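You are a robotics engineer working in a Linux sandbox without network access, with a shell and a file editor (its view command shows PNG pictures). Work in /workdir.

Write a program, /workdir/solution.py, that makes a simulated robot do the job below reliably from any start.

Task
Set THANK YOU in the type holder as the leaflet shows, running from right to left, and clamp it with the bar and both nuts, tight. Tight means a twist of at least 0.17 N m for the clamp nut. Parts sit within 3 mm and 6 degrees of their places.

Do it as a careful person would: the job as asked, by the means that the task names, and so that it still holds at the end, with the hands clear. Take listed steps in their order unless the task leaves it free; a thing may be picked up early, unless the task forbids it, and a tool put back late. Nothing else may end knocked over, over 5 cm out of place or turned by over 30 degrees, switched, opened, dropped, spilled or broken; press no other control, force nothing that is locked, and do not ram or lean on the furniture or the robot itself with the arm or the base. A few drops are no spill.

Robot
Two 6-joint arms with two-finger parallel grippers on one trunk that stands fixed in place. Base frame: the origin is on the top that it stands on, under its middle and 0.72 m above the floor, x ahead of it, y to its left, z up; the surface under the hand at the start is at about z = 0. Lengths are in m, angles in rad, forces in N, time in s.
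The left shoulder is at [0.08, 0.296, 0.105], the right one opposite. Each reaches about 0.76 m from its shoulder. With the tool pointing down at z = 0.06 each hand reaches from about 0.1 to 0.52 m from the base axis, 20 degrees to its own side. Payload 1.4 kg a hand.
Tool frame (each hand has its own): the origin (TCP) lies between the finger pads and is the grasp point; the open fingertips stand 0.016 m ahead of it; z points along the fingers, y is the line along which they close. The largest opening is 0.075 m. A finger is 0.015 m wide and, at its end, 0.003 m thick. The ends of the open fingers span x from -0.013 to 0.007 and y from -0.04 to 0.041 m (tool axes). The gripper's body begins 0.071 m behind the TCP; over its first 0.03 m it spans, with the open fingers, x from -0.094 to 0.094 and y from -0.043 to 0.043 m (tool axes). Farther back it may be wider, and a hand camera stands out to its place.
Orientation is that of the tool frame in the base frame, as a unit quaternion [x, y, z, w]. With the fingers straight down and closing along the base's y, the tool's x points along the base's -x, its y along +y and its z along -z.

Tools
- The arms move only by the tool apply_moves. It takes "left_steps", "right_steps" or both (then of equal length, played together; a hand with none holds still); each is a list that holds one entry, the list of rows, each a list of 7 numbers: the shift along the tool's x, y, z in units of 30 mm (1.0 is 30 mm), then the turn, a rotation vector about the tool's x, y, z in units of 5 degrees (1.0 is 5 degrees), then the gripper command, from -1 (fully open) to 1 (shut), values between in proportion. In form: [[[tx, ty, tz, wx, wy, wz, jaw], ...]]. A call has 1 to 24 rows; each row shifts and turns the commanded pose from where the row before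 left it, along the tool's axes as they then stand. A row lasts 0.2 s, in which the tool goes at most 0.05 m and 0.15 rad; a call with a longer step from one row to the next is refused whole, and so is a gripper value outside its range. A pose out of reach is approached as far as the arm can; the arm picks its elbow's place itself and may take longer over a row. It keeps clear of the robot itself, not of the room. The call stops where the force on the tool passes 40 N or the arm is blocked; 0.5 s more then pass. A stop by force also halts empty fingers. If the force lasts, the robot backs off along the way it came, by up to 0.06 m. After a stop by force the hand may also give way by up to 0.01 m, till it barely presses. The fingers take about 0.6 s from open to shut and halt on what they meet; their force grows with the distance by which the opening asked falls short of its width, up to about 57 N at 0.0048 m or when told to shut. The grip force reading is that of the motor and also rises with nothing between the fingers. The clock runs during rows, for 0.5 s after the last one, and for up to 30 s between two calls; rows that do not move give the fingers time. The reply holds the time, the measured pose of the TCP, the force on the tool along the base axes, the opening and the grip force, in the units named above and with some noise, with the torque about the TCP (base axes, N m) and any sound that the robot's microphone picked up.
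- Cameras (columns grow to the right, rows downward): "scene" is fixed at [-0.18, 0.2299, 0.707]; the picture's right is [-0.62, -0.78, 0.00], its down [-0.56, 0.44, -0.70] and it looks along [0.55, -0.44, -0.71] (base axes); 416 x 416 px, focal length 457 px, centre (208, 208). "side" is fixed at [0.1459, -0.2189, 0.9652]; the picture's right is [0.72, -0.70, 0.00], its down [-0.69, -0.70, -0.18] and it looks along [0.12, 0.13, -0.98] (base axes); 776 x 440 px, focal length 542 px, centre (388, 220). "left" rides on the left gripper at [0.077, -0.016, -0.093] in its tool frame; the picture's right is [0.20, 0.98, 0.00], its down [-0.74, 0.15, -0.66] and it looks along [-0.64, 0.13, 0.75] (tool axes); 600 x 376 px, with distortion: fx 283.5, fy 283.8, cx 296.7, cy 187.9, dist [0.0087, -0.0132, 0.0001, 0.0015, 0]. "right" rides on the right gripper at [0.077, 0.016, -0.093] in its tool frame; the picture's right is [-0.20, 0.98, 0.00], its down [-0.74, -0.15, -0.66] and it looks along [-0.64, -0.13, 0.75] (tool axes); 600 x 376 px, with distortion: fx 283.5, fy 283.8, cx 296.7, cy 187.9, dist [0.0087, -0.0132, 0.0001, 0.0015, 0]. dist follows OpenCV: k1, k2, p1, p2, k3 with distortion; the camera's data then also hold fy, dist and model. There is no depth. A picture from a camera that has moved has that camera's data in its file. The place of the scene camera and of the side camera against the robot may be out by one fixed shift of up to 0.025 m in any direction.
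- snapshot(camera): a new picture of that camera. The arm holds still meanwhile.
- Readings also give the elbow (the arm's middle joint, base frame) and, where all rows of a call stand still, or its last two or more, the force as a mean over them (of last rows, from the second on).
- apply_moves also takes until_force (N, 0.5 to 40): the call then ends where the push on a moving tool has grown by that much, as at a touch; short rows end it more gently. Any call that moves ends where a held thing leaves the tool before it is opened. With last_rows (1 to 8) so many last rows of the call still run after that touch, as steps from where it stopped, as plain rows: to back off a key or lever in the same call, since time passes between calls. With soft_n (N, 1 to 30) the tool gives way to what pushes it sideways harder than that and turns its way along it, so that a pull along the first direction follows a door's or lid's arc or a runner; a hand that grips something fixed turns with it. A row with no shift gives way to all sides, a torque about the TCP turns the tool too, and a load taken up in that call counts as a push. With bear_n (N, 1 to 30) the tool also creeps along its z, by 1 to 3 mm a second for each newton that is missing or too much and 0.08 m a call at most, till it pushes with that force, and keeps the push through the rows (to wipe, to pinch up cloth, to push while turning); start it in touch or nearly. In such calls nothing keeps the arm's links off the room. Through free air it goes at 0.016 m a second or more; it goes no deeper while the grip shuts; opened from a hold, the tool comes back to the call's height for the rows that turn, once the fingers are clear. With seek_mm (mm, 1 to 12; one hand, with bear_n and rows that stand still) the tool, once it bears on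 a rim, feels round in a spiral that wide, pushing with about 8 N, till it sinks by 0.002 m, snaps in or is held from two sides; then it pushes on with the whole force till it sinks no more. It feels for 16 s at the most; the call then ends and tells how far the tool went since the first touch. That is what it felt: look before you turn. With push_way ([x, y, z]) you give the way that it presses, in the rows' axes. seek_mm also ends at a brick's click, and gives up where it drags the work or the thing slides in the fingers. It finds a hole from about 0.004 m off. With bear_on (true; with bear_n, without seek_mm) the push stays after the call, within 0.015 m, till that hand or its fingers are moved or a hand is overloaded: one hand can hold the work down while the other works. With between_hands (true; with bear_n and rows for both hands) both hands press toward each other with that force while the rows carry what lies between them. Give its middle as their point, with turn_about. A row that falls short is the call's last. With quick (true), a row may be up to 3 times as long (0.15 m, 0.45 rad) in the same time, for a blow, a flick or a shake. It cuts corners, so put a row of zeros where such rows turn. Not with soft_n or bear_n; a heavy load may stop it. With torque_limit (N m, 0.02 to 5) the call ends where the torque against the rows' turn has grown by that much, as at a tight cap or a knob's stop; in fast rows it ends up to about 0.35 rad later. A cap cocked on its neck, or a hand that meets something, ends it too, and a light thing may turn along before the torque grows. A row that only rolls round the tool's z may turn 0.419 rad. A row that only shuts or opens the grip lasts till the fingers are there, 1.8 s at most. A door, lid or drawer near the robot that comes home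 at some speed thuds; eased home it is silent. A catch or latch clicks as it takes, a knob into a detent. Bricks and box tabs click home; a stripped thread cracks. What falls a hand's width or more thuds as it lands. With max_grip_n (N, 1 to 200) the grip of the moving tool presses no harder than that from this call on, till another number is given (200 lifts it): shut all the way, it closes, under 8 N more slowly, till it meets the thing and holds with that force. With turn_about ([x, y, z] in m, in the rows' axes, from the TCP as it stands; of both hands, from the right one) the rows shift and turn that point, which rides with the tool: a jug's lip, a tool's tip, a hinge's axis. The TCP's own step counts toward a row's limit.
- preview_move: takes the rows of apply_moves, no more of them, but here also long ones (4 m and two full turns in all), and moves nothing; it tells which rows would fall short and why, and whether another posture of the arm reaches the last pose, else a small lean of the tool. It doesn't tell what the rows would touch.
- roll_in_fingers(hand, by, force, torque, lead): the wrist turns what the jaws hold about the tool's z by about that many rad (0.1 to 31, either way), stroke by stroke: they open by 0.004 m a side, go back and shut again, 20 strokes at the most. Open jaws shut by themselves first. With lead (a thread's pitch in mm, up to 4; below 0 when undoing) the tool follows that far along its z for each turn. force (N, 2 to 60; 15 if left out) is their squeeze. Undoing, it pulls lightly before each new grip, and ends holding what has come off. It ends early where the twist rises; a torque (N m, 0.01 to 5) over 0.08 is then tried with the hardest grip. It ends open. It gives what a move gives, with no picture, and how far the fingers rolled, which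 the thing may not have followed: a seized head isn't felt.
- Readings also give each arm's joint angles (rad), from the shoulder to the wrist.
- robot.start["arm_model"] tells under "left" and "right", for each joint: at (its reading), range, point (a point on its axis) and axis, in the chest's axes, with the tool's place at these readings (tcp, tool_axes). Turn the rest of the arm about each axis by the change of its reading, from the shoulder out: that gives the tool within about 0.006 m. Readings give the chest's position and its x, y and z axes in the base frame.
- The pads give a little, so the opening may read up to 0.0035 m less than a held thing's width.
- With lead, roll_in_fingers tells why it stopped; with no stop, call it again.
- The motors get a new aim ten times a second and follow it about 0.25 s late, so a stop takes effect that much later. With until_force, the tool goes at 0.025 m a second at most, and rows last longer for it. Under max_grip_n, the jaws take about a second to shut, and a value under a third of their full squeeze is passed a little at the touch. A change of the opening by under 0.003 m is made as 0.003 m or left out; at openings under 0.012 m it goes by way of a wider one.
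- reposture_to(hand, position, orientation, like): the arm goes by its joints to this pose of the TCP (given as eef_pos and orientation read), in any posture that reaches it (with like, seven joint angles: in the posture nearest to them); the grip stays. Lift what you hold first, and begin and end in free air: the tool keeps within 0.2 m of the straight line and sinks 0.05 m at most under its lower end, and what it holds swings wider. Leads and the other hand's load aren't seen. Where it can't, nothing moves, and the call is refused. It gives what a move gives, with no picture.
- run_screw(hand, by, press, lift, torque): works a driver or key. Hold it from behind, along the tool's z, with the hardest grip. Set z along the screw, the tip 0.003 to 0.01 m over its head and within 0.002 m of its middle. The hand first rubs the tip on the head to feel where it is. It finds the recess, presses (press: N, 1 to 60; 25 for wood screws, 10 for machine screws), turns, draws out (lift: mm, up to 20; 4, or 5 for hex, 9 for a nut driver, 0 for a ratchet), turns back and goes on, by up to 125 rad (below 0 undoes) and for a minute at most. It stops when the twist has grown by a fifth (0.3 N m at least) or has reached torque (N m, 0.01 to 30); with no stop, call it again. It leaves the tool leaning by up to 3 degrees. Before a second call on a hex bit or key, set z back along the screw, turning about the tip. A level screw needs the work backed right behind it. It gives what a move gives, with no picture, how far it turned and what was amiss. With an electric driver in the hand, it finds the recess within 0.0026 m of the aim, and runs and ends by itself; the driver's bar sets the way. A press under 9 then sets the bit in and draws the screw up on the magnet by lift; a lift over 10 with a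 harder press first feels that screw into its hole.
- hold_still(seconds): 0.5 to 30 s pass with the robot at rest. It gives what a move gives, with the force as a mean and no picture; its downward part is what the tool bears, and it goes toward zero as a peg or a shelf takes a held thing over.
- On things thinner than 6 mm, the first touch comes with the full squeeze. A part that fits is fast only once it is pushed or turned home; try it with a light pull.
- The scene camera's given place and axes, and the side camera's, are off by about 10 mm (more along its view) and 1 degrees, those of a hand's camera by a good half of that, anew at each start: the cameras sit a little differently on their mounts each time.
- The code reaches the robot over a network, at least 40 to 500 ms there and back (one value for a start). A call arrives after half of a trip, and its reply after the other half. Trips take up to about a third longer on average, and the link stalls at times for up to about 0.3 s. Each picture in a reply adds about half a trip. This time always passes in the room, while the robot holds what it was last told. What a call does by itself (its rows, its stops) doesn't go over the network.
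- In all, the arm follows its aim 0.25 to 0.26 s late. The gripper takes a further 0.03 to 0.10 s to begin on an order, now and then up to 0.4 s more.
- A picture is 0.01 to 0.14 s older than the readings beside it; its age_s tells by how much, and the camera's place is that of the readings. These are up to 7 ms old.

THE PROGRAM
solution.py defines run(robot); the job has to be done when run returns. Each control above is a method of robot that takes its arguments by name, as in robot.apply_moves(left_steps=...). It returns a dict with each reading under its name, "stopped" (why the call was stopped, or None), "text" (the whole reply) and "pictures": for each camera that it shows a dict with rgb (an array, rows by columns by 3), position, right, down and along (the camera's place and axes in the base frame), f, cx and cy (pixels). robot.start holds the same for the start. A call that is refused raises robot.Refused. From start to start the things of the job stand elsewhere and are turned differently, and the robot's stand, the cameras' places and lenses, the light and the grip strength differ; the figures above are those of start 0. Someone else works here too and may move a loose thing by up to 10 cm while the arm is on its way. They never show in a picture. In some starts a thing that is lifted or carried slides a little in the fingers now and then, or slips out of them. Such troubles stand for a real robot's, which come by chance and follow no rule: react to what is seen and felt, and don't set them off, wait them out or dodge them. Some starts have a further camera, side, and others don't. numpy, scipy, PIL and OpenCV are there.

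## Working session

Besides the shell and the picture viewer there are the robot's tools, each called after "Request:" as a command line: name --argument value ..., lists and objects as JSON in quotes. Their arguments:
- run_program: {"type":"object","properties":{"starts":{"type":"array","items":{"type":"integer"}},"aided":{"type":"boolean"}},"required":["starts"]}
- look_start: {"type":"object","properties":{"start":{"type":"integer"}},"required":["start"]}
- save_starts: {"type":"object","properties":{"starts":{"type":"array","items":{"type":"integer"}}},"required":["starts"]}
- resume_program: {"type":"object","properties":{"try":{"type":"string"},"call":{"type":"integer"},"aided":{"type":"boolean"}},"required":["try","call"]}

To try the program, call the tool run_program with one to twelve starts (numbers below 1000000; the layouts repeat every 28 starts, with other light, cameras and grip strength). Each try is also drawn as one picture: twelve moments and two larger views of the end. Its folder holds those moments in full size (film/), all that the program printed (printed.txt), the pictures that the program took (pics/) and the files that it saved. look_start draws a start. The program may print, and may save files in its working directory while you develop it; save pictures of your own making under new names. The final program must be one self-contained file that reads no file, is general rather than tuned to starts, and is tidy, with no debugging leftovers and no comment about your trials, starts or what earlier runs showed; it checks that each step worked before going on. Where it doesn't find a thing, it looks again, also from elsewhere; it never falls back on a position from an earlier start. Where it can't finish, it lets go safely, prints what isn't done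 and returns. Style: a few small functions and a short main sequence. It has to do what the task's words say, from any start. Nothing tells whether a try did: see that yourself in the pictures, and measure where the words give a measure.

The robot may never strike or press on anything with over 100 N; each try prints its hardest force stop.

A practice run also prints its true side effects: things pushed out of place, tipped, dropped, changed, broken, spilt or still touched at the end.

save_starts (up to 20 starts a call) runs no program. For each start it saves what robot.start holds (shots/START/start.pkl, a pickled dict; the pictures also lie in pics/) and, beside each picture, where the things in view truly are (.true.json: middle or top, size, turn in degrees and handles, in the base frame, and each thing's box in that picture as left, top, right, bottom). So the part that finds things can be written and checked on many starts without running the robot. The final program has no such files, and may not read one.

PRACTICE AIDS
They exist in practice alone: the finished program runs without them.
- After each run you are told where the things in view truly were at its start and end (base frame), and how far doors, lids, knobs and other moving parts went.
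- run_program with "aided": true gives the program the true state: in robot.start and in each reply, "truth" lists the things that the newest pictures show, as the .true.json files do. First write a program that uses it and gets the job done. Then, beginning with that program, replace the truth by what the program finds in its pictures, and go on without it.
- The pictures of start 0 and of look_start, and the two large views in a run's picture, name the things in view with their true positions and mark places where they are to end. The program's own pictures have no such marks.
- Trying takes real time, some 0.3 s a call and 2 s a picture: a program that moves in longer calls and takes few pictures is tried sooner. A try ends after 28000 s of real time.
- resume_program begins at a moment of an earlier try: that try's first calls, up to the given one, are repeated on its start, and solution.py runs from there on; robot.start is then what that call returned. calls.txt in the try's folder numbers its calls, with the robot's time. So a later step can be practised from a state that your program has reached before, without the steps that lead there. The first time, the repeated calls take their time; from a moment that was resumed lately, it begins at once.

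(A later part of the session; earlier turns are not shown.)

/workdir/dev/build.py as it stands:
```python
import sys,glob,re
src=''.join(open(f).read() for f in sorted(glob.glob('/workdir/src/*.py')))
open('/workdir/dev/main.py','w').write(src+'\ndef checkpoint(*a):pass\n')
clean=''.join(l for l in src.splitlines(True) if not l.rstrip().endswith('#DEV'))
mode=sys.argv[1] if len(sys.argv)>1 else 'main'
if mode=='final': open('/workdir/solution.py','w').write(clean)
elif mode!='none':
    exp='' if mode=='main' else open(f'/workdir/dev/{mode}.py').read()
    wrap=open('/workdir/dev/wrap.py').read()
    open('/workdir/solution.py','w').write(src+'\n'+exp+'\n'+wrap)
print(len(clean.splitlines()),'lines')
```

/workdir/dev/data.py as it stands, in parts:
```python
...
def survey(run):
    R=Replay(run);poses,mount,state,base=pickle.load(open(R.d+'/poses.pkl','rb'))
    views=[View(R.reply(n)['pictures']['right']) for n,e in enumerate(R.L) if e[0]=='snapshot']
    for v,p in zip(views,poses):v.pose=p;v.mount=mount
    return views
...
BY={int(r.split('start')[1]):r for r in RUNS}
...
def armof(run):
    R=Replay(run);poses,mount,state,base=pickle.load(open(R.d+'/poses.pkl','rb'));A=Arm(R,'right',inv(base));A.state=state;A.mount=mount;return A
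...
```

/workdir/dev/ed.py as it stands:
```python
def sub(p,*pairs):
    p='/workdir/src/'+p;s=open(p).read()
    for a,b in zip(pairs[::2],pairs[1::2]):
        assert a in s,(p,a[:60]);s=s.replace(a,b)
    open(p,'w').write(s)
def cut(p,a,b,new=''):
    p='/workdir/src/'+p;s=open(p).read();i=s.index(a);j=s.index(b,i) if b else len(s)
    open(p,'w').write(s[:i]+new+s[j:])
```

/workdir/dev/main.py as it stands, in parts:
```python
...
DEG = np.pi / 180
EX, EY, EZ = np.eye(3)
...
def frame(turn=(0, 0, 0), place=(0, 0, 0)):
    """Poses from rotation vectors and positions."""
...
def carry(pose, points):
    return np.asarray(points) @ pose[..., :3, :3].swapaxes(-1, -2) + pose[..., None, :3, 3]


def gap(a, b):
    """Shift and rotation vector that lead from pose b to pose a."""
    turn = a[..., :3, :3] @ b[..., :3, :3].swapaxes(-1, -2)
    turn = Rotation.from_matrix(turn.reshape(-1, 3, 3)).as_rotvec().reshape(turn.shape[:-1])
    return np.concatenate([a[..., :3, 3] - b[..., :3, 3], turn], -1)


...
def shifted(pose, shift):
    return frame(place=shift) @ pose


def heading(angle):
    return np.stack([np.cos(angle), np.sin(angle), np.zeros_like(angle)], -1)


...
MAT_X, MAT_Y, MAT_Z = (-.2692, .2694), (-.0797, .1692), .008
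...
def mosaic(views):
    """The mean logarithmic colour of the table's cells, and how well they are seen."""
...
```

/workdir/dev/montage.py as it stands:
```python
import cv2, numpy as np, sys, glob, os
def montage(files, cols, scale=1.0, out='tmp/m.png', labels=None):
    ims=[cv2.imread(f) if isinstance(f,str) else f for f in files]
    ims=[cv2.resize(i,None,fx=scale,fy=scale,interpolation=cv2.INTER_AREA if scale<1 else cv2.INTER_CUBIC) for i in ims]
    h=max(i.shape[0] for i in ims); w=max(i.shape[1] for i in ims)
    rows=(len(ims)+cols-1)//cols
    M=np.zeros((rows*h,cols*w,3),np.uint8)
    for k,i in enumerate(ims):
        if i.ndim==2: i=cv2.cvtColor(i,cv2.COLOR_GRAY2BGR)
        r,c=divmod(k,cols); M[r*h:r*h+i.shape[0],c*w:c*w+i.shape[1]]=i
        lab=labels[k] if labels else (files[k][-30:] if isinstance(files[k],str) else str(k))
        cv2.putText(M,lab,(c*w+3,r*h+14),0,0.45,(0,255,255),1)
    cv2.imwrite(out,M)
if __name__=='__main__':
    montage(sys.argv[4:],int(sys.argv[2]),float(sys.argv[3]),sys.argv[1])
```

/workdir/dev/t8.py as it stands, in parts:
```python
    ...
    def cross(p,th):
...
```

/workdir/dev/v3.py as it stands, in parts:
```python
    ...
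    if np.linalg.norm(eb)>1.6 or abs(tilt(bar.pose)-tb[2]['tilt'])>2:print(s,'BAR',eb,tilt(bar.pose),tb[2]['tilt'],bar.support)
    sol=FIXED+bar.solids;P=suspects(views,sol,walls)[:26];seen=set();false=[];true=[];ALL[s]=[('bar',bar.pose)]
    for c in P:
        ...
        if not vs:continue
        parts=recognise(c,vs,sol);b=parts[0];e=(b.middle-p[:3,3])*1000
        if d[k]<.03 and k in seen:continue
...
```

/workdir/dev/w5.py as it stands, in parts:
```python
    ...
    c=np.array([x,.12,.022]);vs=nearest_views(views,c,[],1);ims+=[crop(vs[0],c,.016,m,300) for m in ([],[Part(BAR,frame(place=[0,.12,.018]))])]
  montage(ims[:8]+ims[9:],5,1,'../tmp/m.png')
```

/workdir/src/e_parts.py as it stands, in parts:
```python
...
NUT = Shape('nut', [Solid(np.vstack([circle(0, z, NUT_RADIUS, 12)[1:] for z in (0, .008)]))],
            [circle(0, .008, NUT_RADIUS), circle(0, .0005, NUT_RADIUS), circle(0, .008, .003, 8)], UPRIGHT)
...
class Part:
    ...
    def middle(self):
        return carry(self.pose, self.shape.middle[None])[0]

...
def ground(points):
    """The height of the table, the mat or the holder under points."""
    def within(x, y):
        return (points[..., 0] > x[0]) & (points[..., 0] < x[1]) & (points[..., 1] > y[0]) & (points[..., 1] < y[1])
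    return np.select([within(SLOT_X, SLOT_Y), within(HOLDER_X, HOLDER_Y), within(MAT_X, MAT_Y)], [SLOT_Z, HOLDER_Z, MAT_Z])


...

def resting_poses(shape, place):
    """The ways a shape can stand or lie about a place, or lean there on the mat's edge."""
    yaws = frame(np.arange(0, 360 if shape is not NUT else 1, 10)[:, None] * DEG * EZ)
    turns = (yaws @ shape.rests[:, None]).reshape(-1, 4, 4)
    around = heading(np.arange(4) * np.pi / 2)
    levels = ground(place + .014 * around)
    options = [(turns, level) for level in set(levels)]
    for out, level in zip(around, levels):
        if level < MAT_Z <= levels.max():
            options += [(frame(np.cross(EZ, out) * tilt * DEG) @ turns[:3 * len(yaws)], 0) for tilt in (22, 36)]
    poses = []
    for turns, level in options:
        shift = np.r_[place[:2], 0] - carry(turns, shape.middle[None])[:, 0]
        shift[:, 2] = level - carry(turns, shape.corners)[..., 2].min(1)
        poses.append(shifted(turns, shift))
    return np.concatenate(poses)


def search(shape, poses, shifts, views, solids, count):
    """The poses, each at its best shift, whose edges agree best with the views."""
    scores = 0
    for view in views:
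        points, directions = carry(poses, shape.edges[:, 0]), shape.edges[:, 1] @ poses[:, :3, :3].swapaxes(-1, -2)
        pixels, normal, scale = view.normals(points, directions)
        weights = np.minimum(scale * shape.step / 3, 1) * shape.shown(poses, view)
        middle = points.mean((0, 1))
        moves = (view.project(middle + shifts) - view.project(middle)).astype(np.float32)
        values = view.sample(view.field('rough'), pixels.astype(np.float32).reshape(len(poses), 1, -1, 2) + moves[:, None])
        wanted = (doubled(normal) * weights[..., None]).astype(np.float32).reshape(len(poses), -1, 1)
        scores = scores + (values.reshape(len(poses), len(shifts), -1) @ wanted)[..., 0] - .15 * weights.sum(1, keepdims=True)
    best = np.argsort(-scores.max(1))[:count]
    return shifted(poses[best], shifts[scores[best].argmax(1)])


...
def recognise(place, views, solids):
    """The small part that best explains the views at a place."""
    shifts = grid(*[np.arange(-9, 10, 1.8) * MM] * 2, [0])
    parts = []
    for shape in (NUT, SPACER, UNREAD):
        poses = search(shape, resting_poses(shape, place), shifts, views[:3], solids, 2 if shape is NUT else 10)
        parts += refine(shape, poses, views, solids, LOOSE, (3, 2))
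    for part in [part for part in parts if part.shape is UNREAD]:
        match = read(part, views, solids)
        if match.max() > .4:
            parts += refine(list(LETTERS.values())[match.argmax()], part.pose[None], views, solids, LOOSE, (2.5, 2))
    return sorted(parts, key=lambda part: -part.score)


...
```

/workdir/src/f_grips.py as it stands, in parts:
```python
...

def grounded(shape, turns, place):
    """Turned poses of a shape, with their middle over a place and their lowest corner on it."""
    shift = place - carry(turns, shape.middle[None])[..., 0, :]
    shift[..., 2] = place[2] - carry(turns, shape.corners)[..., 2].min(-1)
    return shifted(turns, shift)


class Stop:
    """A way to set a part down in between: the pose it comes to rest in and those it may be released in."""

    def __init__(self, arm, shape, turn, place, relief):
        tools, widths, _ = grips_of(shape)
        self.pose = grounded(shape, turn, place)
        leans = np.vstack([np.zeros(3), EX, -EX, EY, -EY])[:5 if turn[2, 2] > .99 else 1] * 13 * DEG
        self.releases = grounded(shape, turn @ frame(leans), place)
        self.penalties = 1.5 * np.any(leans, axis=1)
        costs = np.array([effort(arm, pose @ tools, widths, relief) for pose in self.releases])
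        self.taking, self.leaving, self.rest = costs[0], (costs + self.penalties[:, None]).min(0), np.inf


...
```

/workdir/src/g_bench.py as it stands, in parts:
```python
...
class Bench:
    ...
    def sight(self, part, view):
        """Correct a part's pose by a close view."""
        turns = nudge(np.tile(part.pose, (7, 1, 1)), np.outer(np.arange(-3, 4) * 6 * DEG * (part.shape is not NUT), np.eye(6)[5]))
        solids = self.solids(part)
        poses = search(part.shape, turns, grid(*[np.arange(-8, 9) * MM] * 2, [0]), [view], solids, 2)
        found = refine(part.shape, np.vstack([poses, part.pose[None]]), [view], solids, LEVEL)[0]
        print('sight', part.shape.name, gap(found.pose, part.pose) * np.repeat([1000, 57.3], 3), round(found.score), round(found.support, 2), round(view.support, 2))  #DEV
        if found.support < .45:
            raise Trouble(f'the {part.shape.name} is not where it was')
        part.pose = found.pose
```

View /workdir/tmp/m.png

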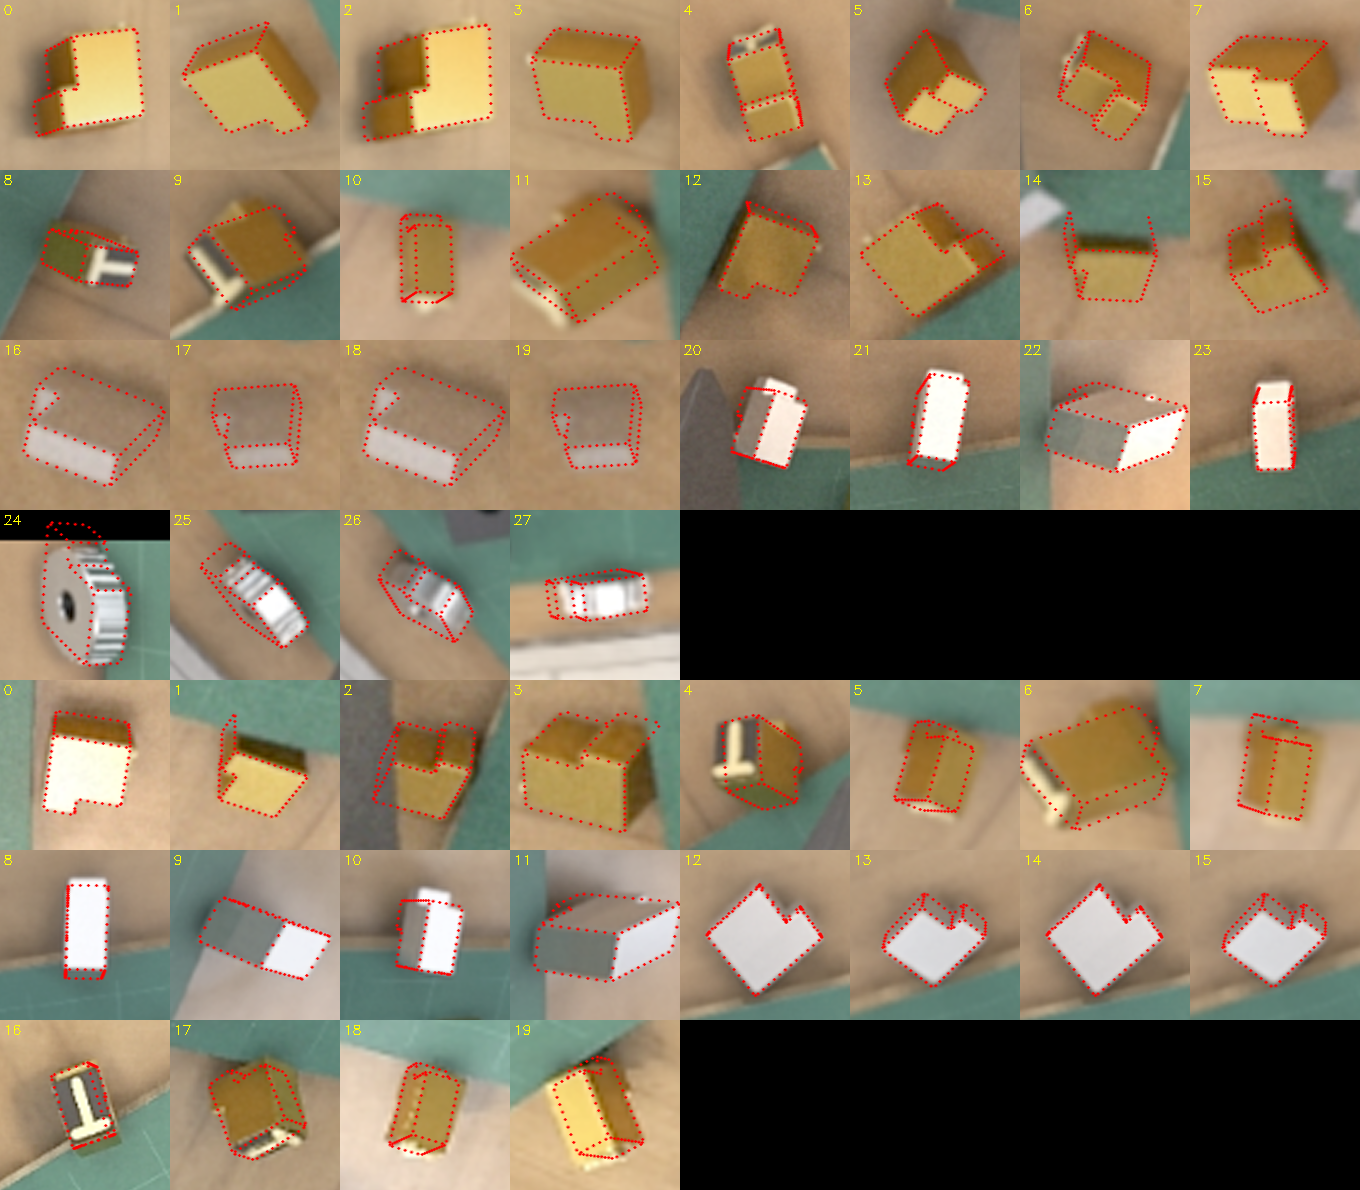

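```bash
cd /workdir/dev && python3 - <<'EOF'
from ed import *
cut('e_parts.py','def resting_poses','def search','''def resting_poses(shape, place):
    """The ways a shape can stand or lie about a place, or lean there on the mat's edge."""
    yaws = frame(np.arange(0, 360 if shape is not NUT else 1, 10)[:, None] * DEG * EZ)
    turns = (yaws @ shape.rests[:, None]).reshape(-1, 4, 4)
    around = heading(np.arange(4) * np.pi / 2)
    options = [(turns, level) for level in set(ground(place + .014 * around))]
    for out in around:
        if ground(place + .016 * out) < MAT_Z <= ground(place - .026 * out):
            options += [(frame(np.cross(EZ, out) * tilt * DEG) @ turns[:3 * len(yaws)], 0) for tilt in (18, 29, 40)]
    return np.concatenate([grounded(shape, turns, np.r_[place[:2], level]) for turns, level in options])


''')
sub('e_parts.py','''    best = np.argsort(-scores.max(1))[:count]
    return''','''    best, order = [], np.argsort(-scores.max(1))
    while len(best) < count and len(order):
        best.append(order[0])
        order = order[np.linalg.norm(gap(poses[order], poses[order[0]]) / np.repeat([.006, .2], 3), axis=1) > 1]
    return''',"2 if shape is NUT else 10)","4 if shape is NUT else 12)",
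'def resting_poses','''def grounded(shape, turns, place):
    """Turned poses of a shape, with their middle over a place and their lowest corner on it."""
    shift = place - carry(turns, shape.middle[None])[..., 0, :]
    shift[..., 2] = place[2] - carry(turns, shape.corners)[..., 2].min(-1)
    return shifted(turns, shift)


def resting_poses''',
"poses = search(shape, resting_poses(shape, place), shifts, views[:3], solids,","poses = search(shape, resting_poses(shape, place), shifts, views[:3],",
"def search(shape, poses, shifts, views, solids, count):","def search(shape, poses, shifts, views, count):")
cut('f_grips.py','def grounded','class Stop')
sub('g_bench.py',"[view], solids, 2)","[view], 2)")
EOF
python3 build.py none; sed -i 's/parts=recognise(c,vs,sol)/parts=recognise(c,vs,sol+[MAT])/; s/\[:26\];seen/[:22];seen/' v3.py
export OMP_NUM_THREADS=1 OPENBLAS_NUM_THREADS=1; python3 v3.py a 0 1 2 3 4 5 6 8 9 10 12 13 14 > ../tmp/a.txt & python3 v3.py b 15 16 17 18 19 20 21 22 23 25 26 27 39 > ../tmp/b.txt; wait; cat ../tmp/a.txt ../tmp/b.txt
```

```text
1379 lines
0 33 [] F (18, 0.46, 'spa', 4) 0.49 T (29, 0.68, 'nut', 3) (94, 0.75, 'spa', 4) 0.67
1 29 [] F (20, 0.48, 'spa', 4) 0.48 T (56, 0.68, 'nut', 4) (66, 0.82, 'nut', 3) 0.68
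   2 BAD y peak 7 4 -> unread letter [-0.5 -1.  -0.7] tilt 87 90 dy 112 69 0.67
2 33 [] F (2, 0.36, 'unr', 4) 0.36 T (69, 0.67, 'unr', 4) (69, 0.82, 'nut', 4) 0.66
   3 BAD y peak 3 4 -> unread letter [-0.1  0.6 -1.4] tilt 89 90 dy -2 58 0.59
3 31 [] F (5, 0.41, 'unr', 1) 0.47 T (58, 0.59, 'unr', 4) (59, 0.76, 'nut', 4) 0.52
4 30 [] F (21, 0.46, 'spa', 4) 0.64 T (77, 0.73, 'spa', 4) (80, 0.58, 'Y', 4) 0.58
   5 BAD t peak 6 4 -> unread letter [-0.9 -0.6 -1.4] tilt 85 90 dy -160 37 0.57
5 28 [] F (10, 0.6, 'unr', 1) 0.6 T (23, 0.6, 'spa', 2) (36, 0.67, 'nut', 4) 0.57
6 35 [] F (20, 0.47, 'spa', 4) 0.47 T (85, 0.88, 'nut', 4) (88, 0.81, 'nut', 4) 0.71
8 30 [] F (12, 0.48, 'spa', 3) 0.54 T (71, 0.68, 'spa', 4) (81, 0.7, 'spa', 4) 0.68
9 30 ['spacer', 'nut'] F (10, 0.55, 'unr', 1) 0.55 T (82, 0.73, 'spa', 4) (88, 0.79, 'nut', 4) 0.71
10 25 [] F (7, 0.45, 'unr', 1) 0.45 T (34, 0.83, 'spa', 1) (37, 0.64, 'nut', 4) 0.64
   12 BAD spacer peak 5 3 -> unread letter [-0.5  0.4 -2.5] tilt 91 90 dy -96 56 0.64
12 28 [] F (2, 0.39, 'spa', 1) 0.39 T (53, 0.66, 'spa', 4) (55, 0.71, 'nut', 4) 0.55
13 35 [] F (5, 0.39, 'spa', 4) 0.39 T (29, 0.61, 'nut', 4) (54, 0.7, 'nut', 4) 0.61
14 29 [] F (18, 0.51, 'spa', 2) 0.51 T (58, 0.71, 'spa', 3) (58, 0.92, 'nut', 3) 0.69
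   15 BAD t peak 12 4 -> unread letter [-1.2  0.3 -1. ] tilt 87 90 dy 113 50 0.67
15 28 [] F (11, 0.5, 'unr', 2) 0.5 T (50, 0.67, 'unr', 4) (56, 0.61, 'spa', 4) 0.61
   16 BAD n peak 3 4 -> unread letter [-0.4 -0.5 -0.8] tilt 3 0 dy 0 7 0.37
16 28 [] F (9, 0.54, 'spa', 1) 0.54 T (7, 0.37, 'unr', 4) (23, 0.58, 'spa', 2) 0.37
17 26 [] F (22, 0.48, 'spa', 3) 0.71 T (64, 0.76, 'nut', 4) (67, 0.75, 'nut', 4) 0.68
18 34 [] F (7, 0.47, 'nut', 3) 0.47 T (64, 0.72, 'nut', 4) (74, 0.67, 'spa', 4) 0.66
19 28 [] F (8, 0.49, 'nut', 3) 0.49 T (79, 0.7, 'spa', 4) (80, 0.77, 'nut', 4) 0.7
20 24 [] F (1, 0.36, 'spa', 2) 0.36 T (46, 0.76, 'nut', 3) (66, 0.83, 'nut', 3) 0.65
   21 BAD spacer peak 8 2 -> spacer [ 0.7  0.8 -0.6] tilt 97 90 dy -174 47 0.75
21 28 [] F (10, 0.52, 'spa', 2) 0.52 T (39, 0.69, 'nut', 3) (39, 0.71, 'nut', 4) 0.63
22 27 [] F (8, 0.43, 'spa', 2) 0.43 T (48, 0.79, 'nut', 2) (61, 0.78, 'nut', 4) 0.67
23 29 [] F (13, 0.51, 'unr', 1) 0.51 T (58, 0.64, 'spa', 4) (62, 0.74, 'nut', 4) 0.64
25 31 [] F (8, 0.4, 'spa', 3) 0.4 T (52, 0.74, 'spa', 2) (68, 0.66, 'spa', 4) 0.66
26 28 [] F (5, 0.4, 'spa', 3) 0.4 T (75, 0.75, 'nut', 4) (80, 0.7, 'T', 4) 0.7
27 30 [] F (10, 0.48, 'spa', 1) 0.57 T (49, 0.68, 'nut', 4) (51, 0.59, 'spa', 4) 0.59
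39 27 [] F (5, 0.4, 'spa', 2) 0.43 T (47, 0.73, 'nut', 3) (56, 0.82, 'nut', 3) 0.69
```

```bash
cd /workdir/dev && cat > v4.py <<'EOF'
from data import *
ims=[]
for s in BY:
    views=survey(BY[s]);A=armof(BY[s]);c,n=mosaic(views);im=np.clip(np.exp(c)[...,::-1],0,255).astype(np.uint8)
    im=np.ascontiguousarray(np.flipud(im.swapaxes(0,1)));cv2.putText(im,str(s),(330,250),0,.8,(0,0,255),2);ims.append(im)
montage(ims,5,.8,'../tmp/m.png')
EOF
python3 v4.py
```

```text
(no output)
```

View /workdir/tmp/m.png

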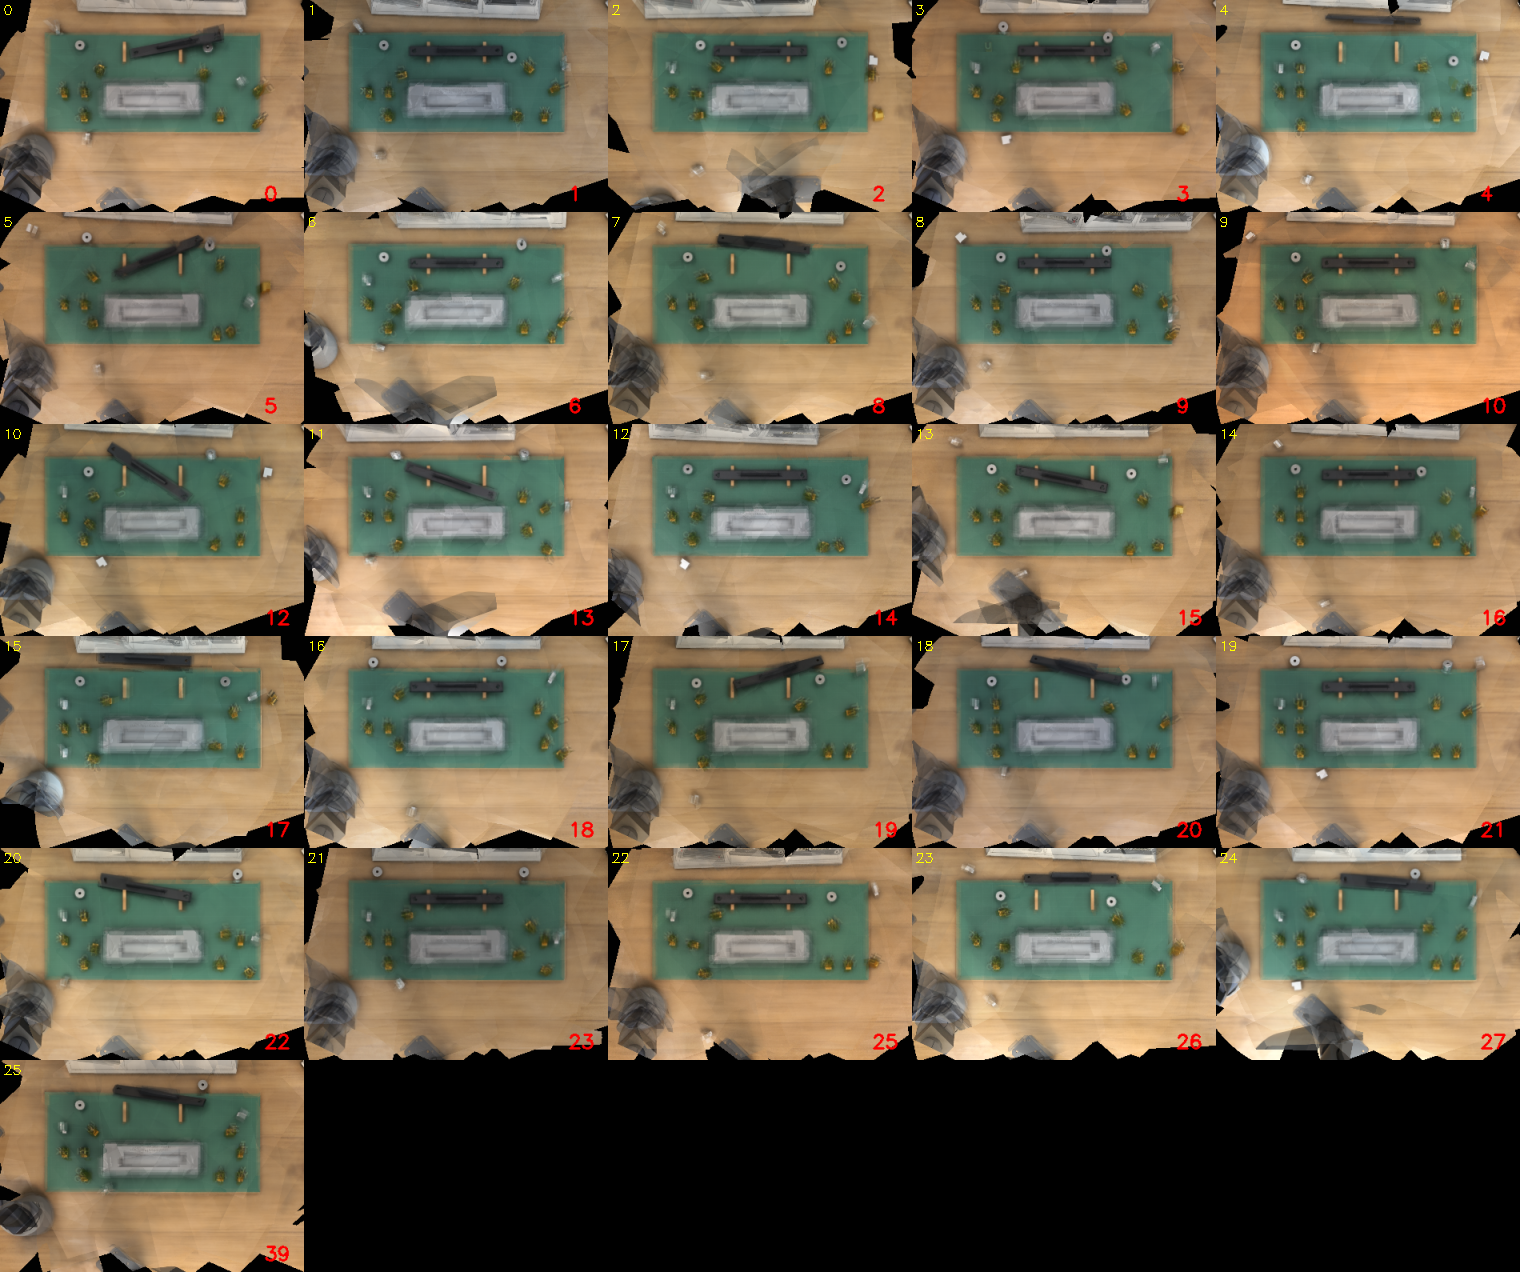

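```bash
cd /workdir; wc -l src/*.py
```

```text
  156 src/a_geometry.py
  211 src/b_view.py
  259 src/c_arm.py
  135 src/d_motion.py
  277 src/e_parts.py
  131 src/f_grips.py
   46 src/g_bench.py
  106 src/h_hands.py
   69 src/i_job.py
 1390 total
```

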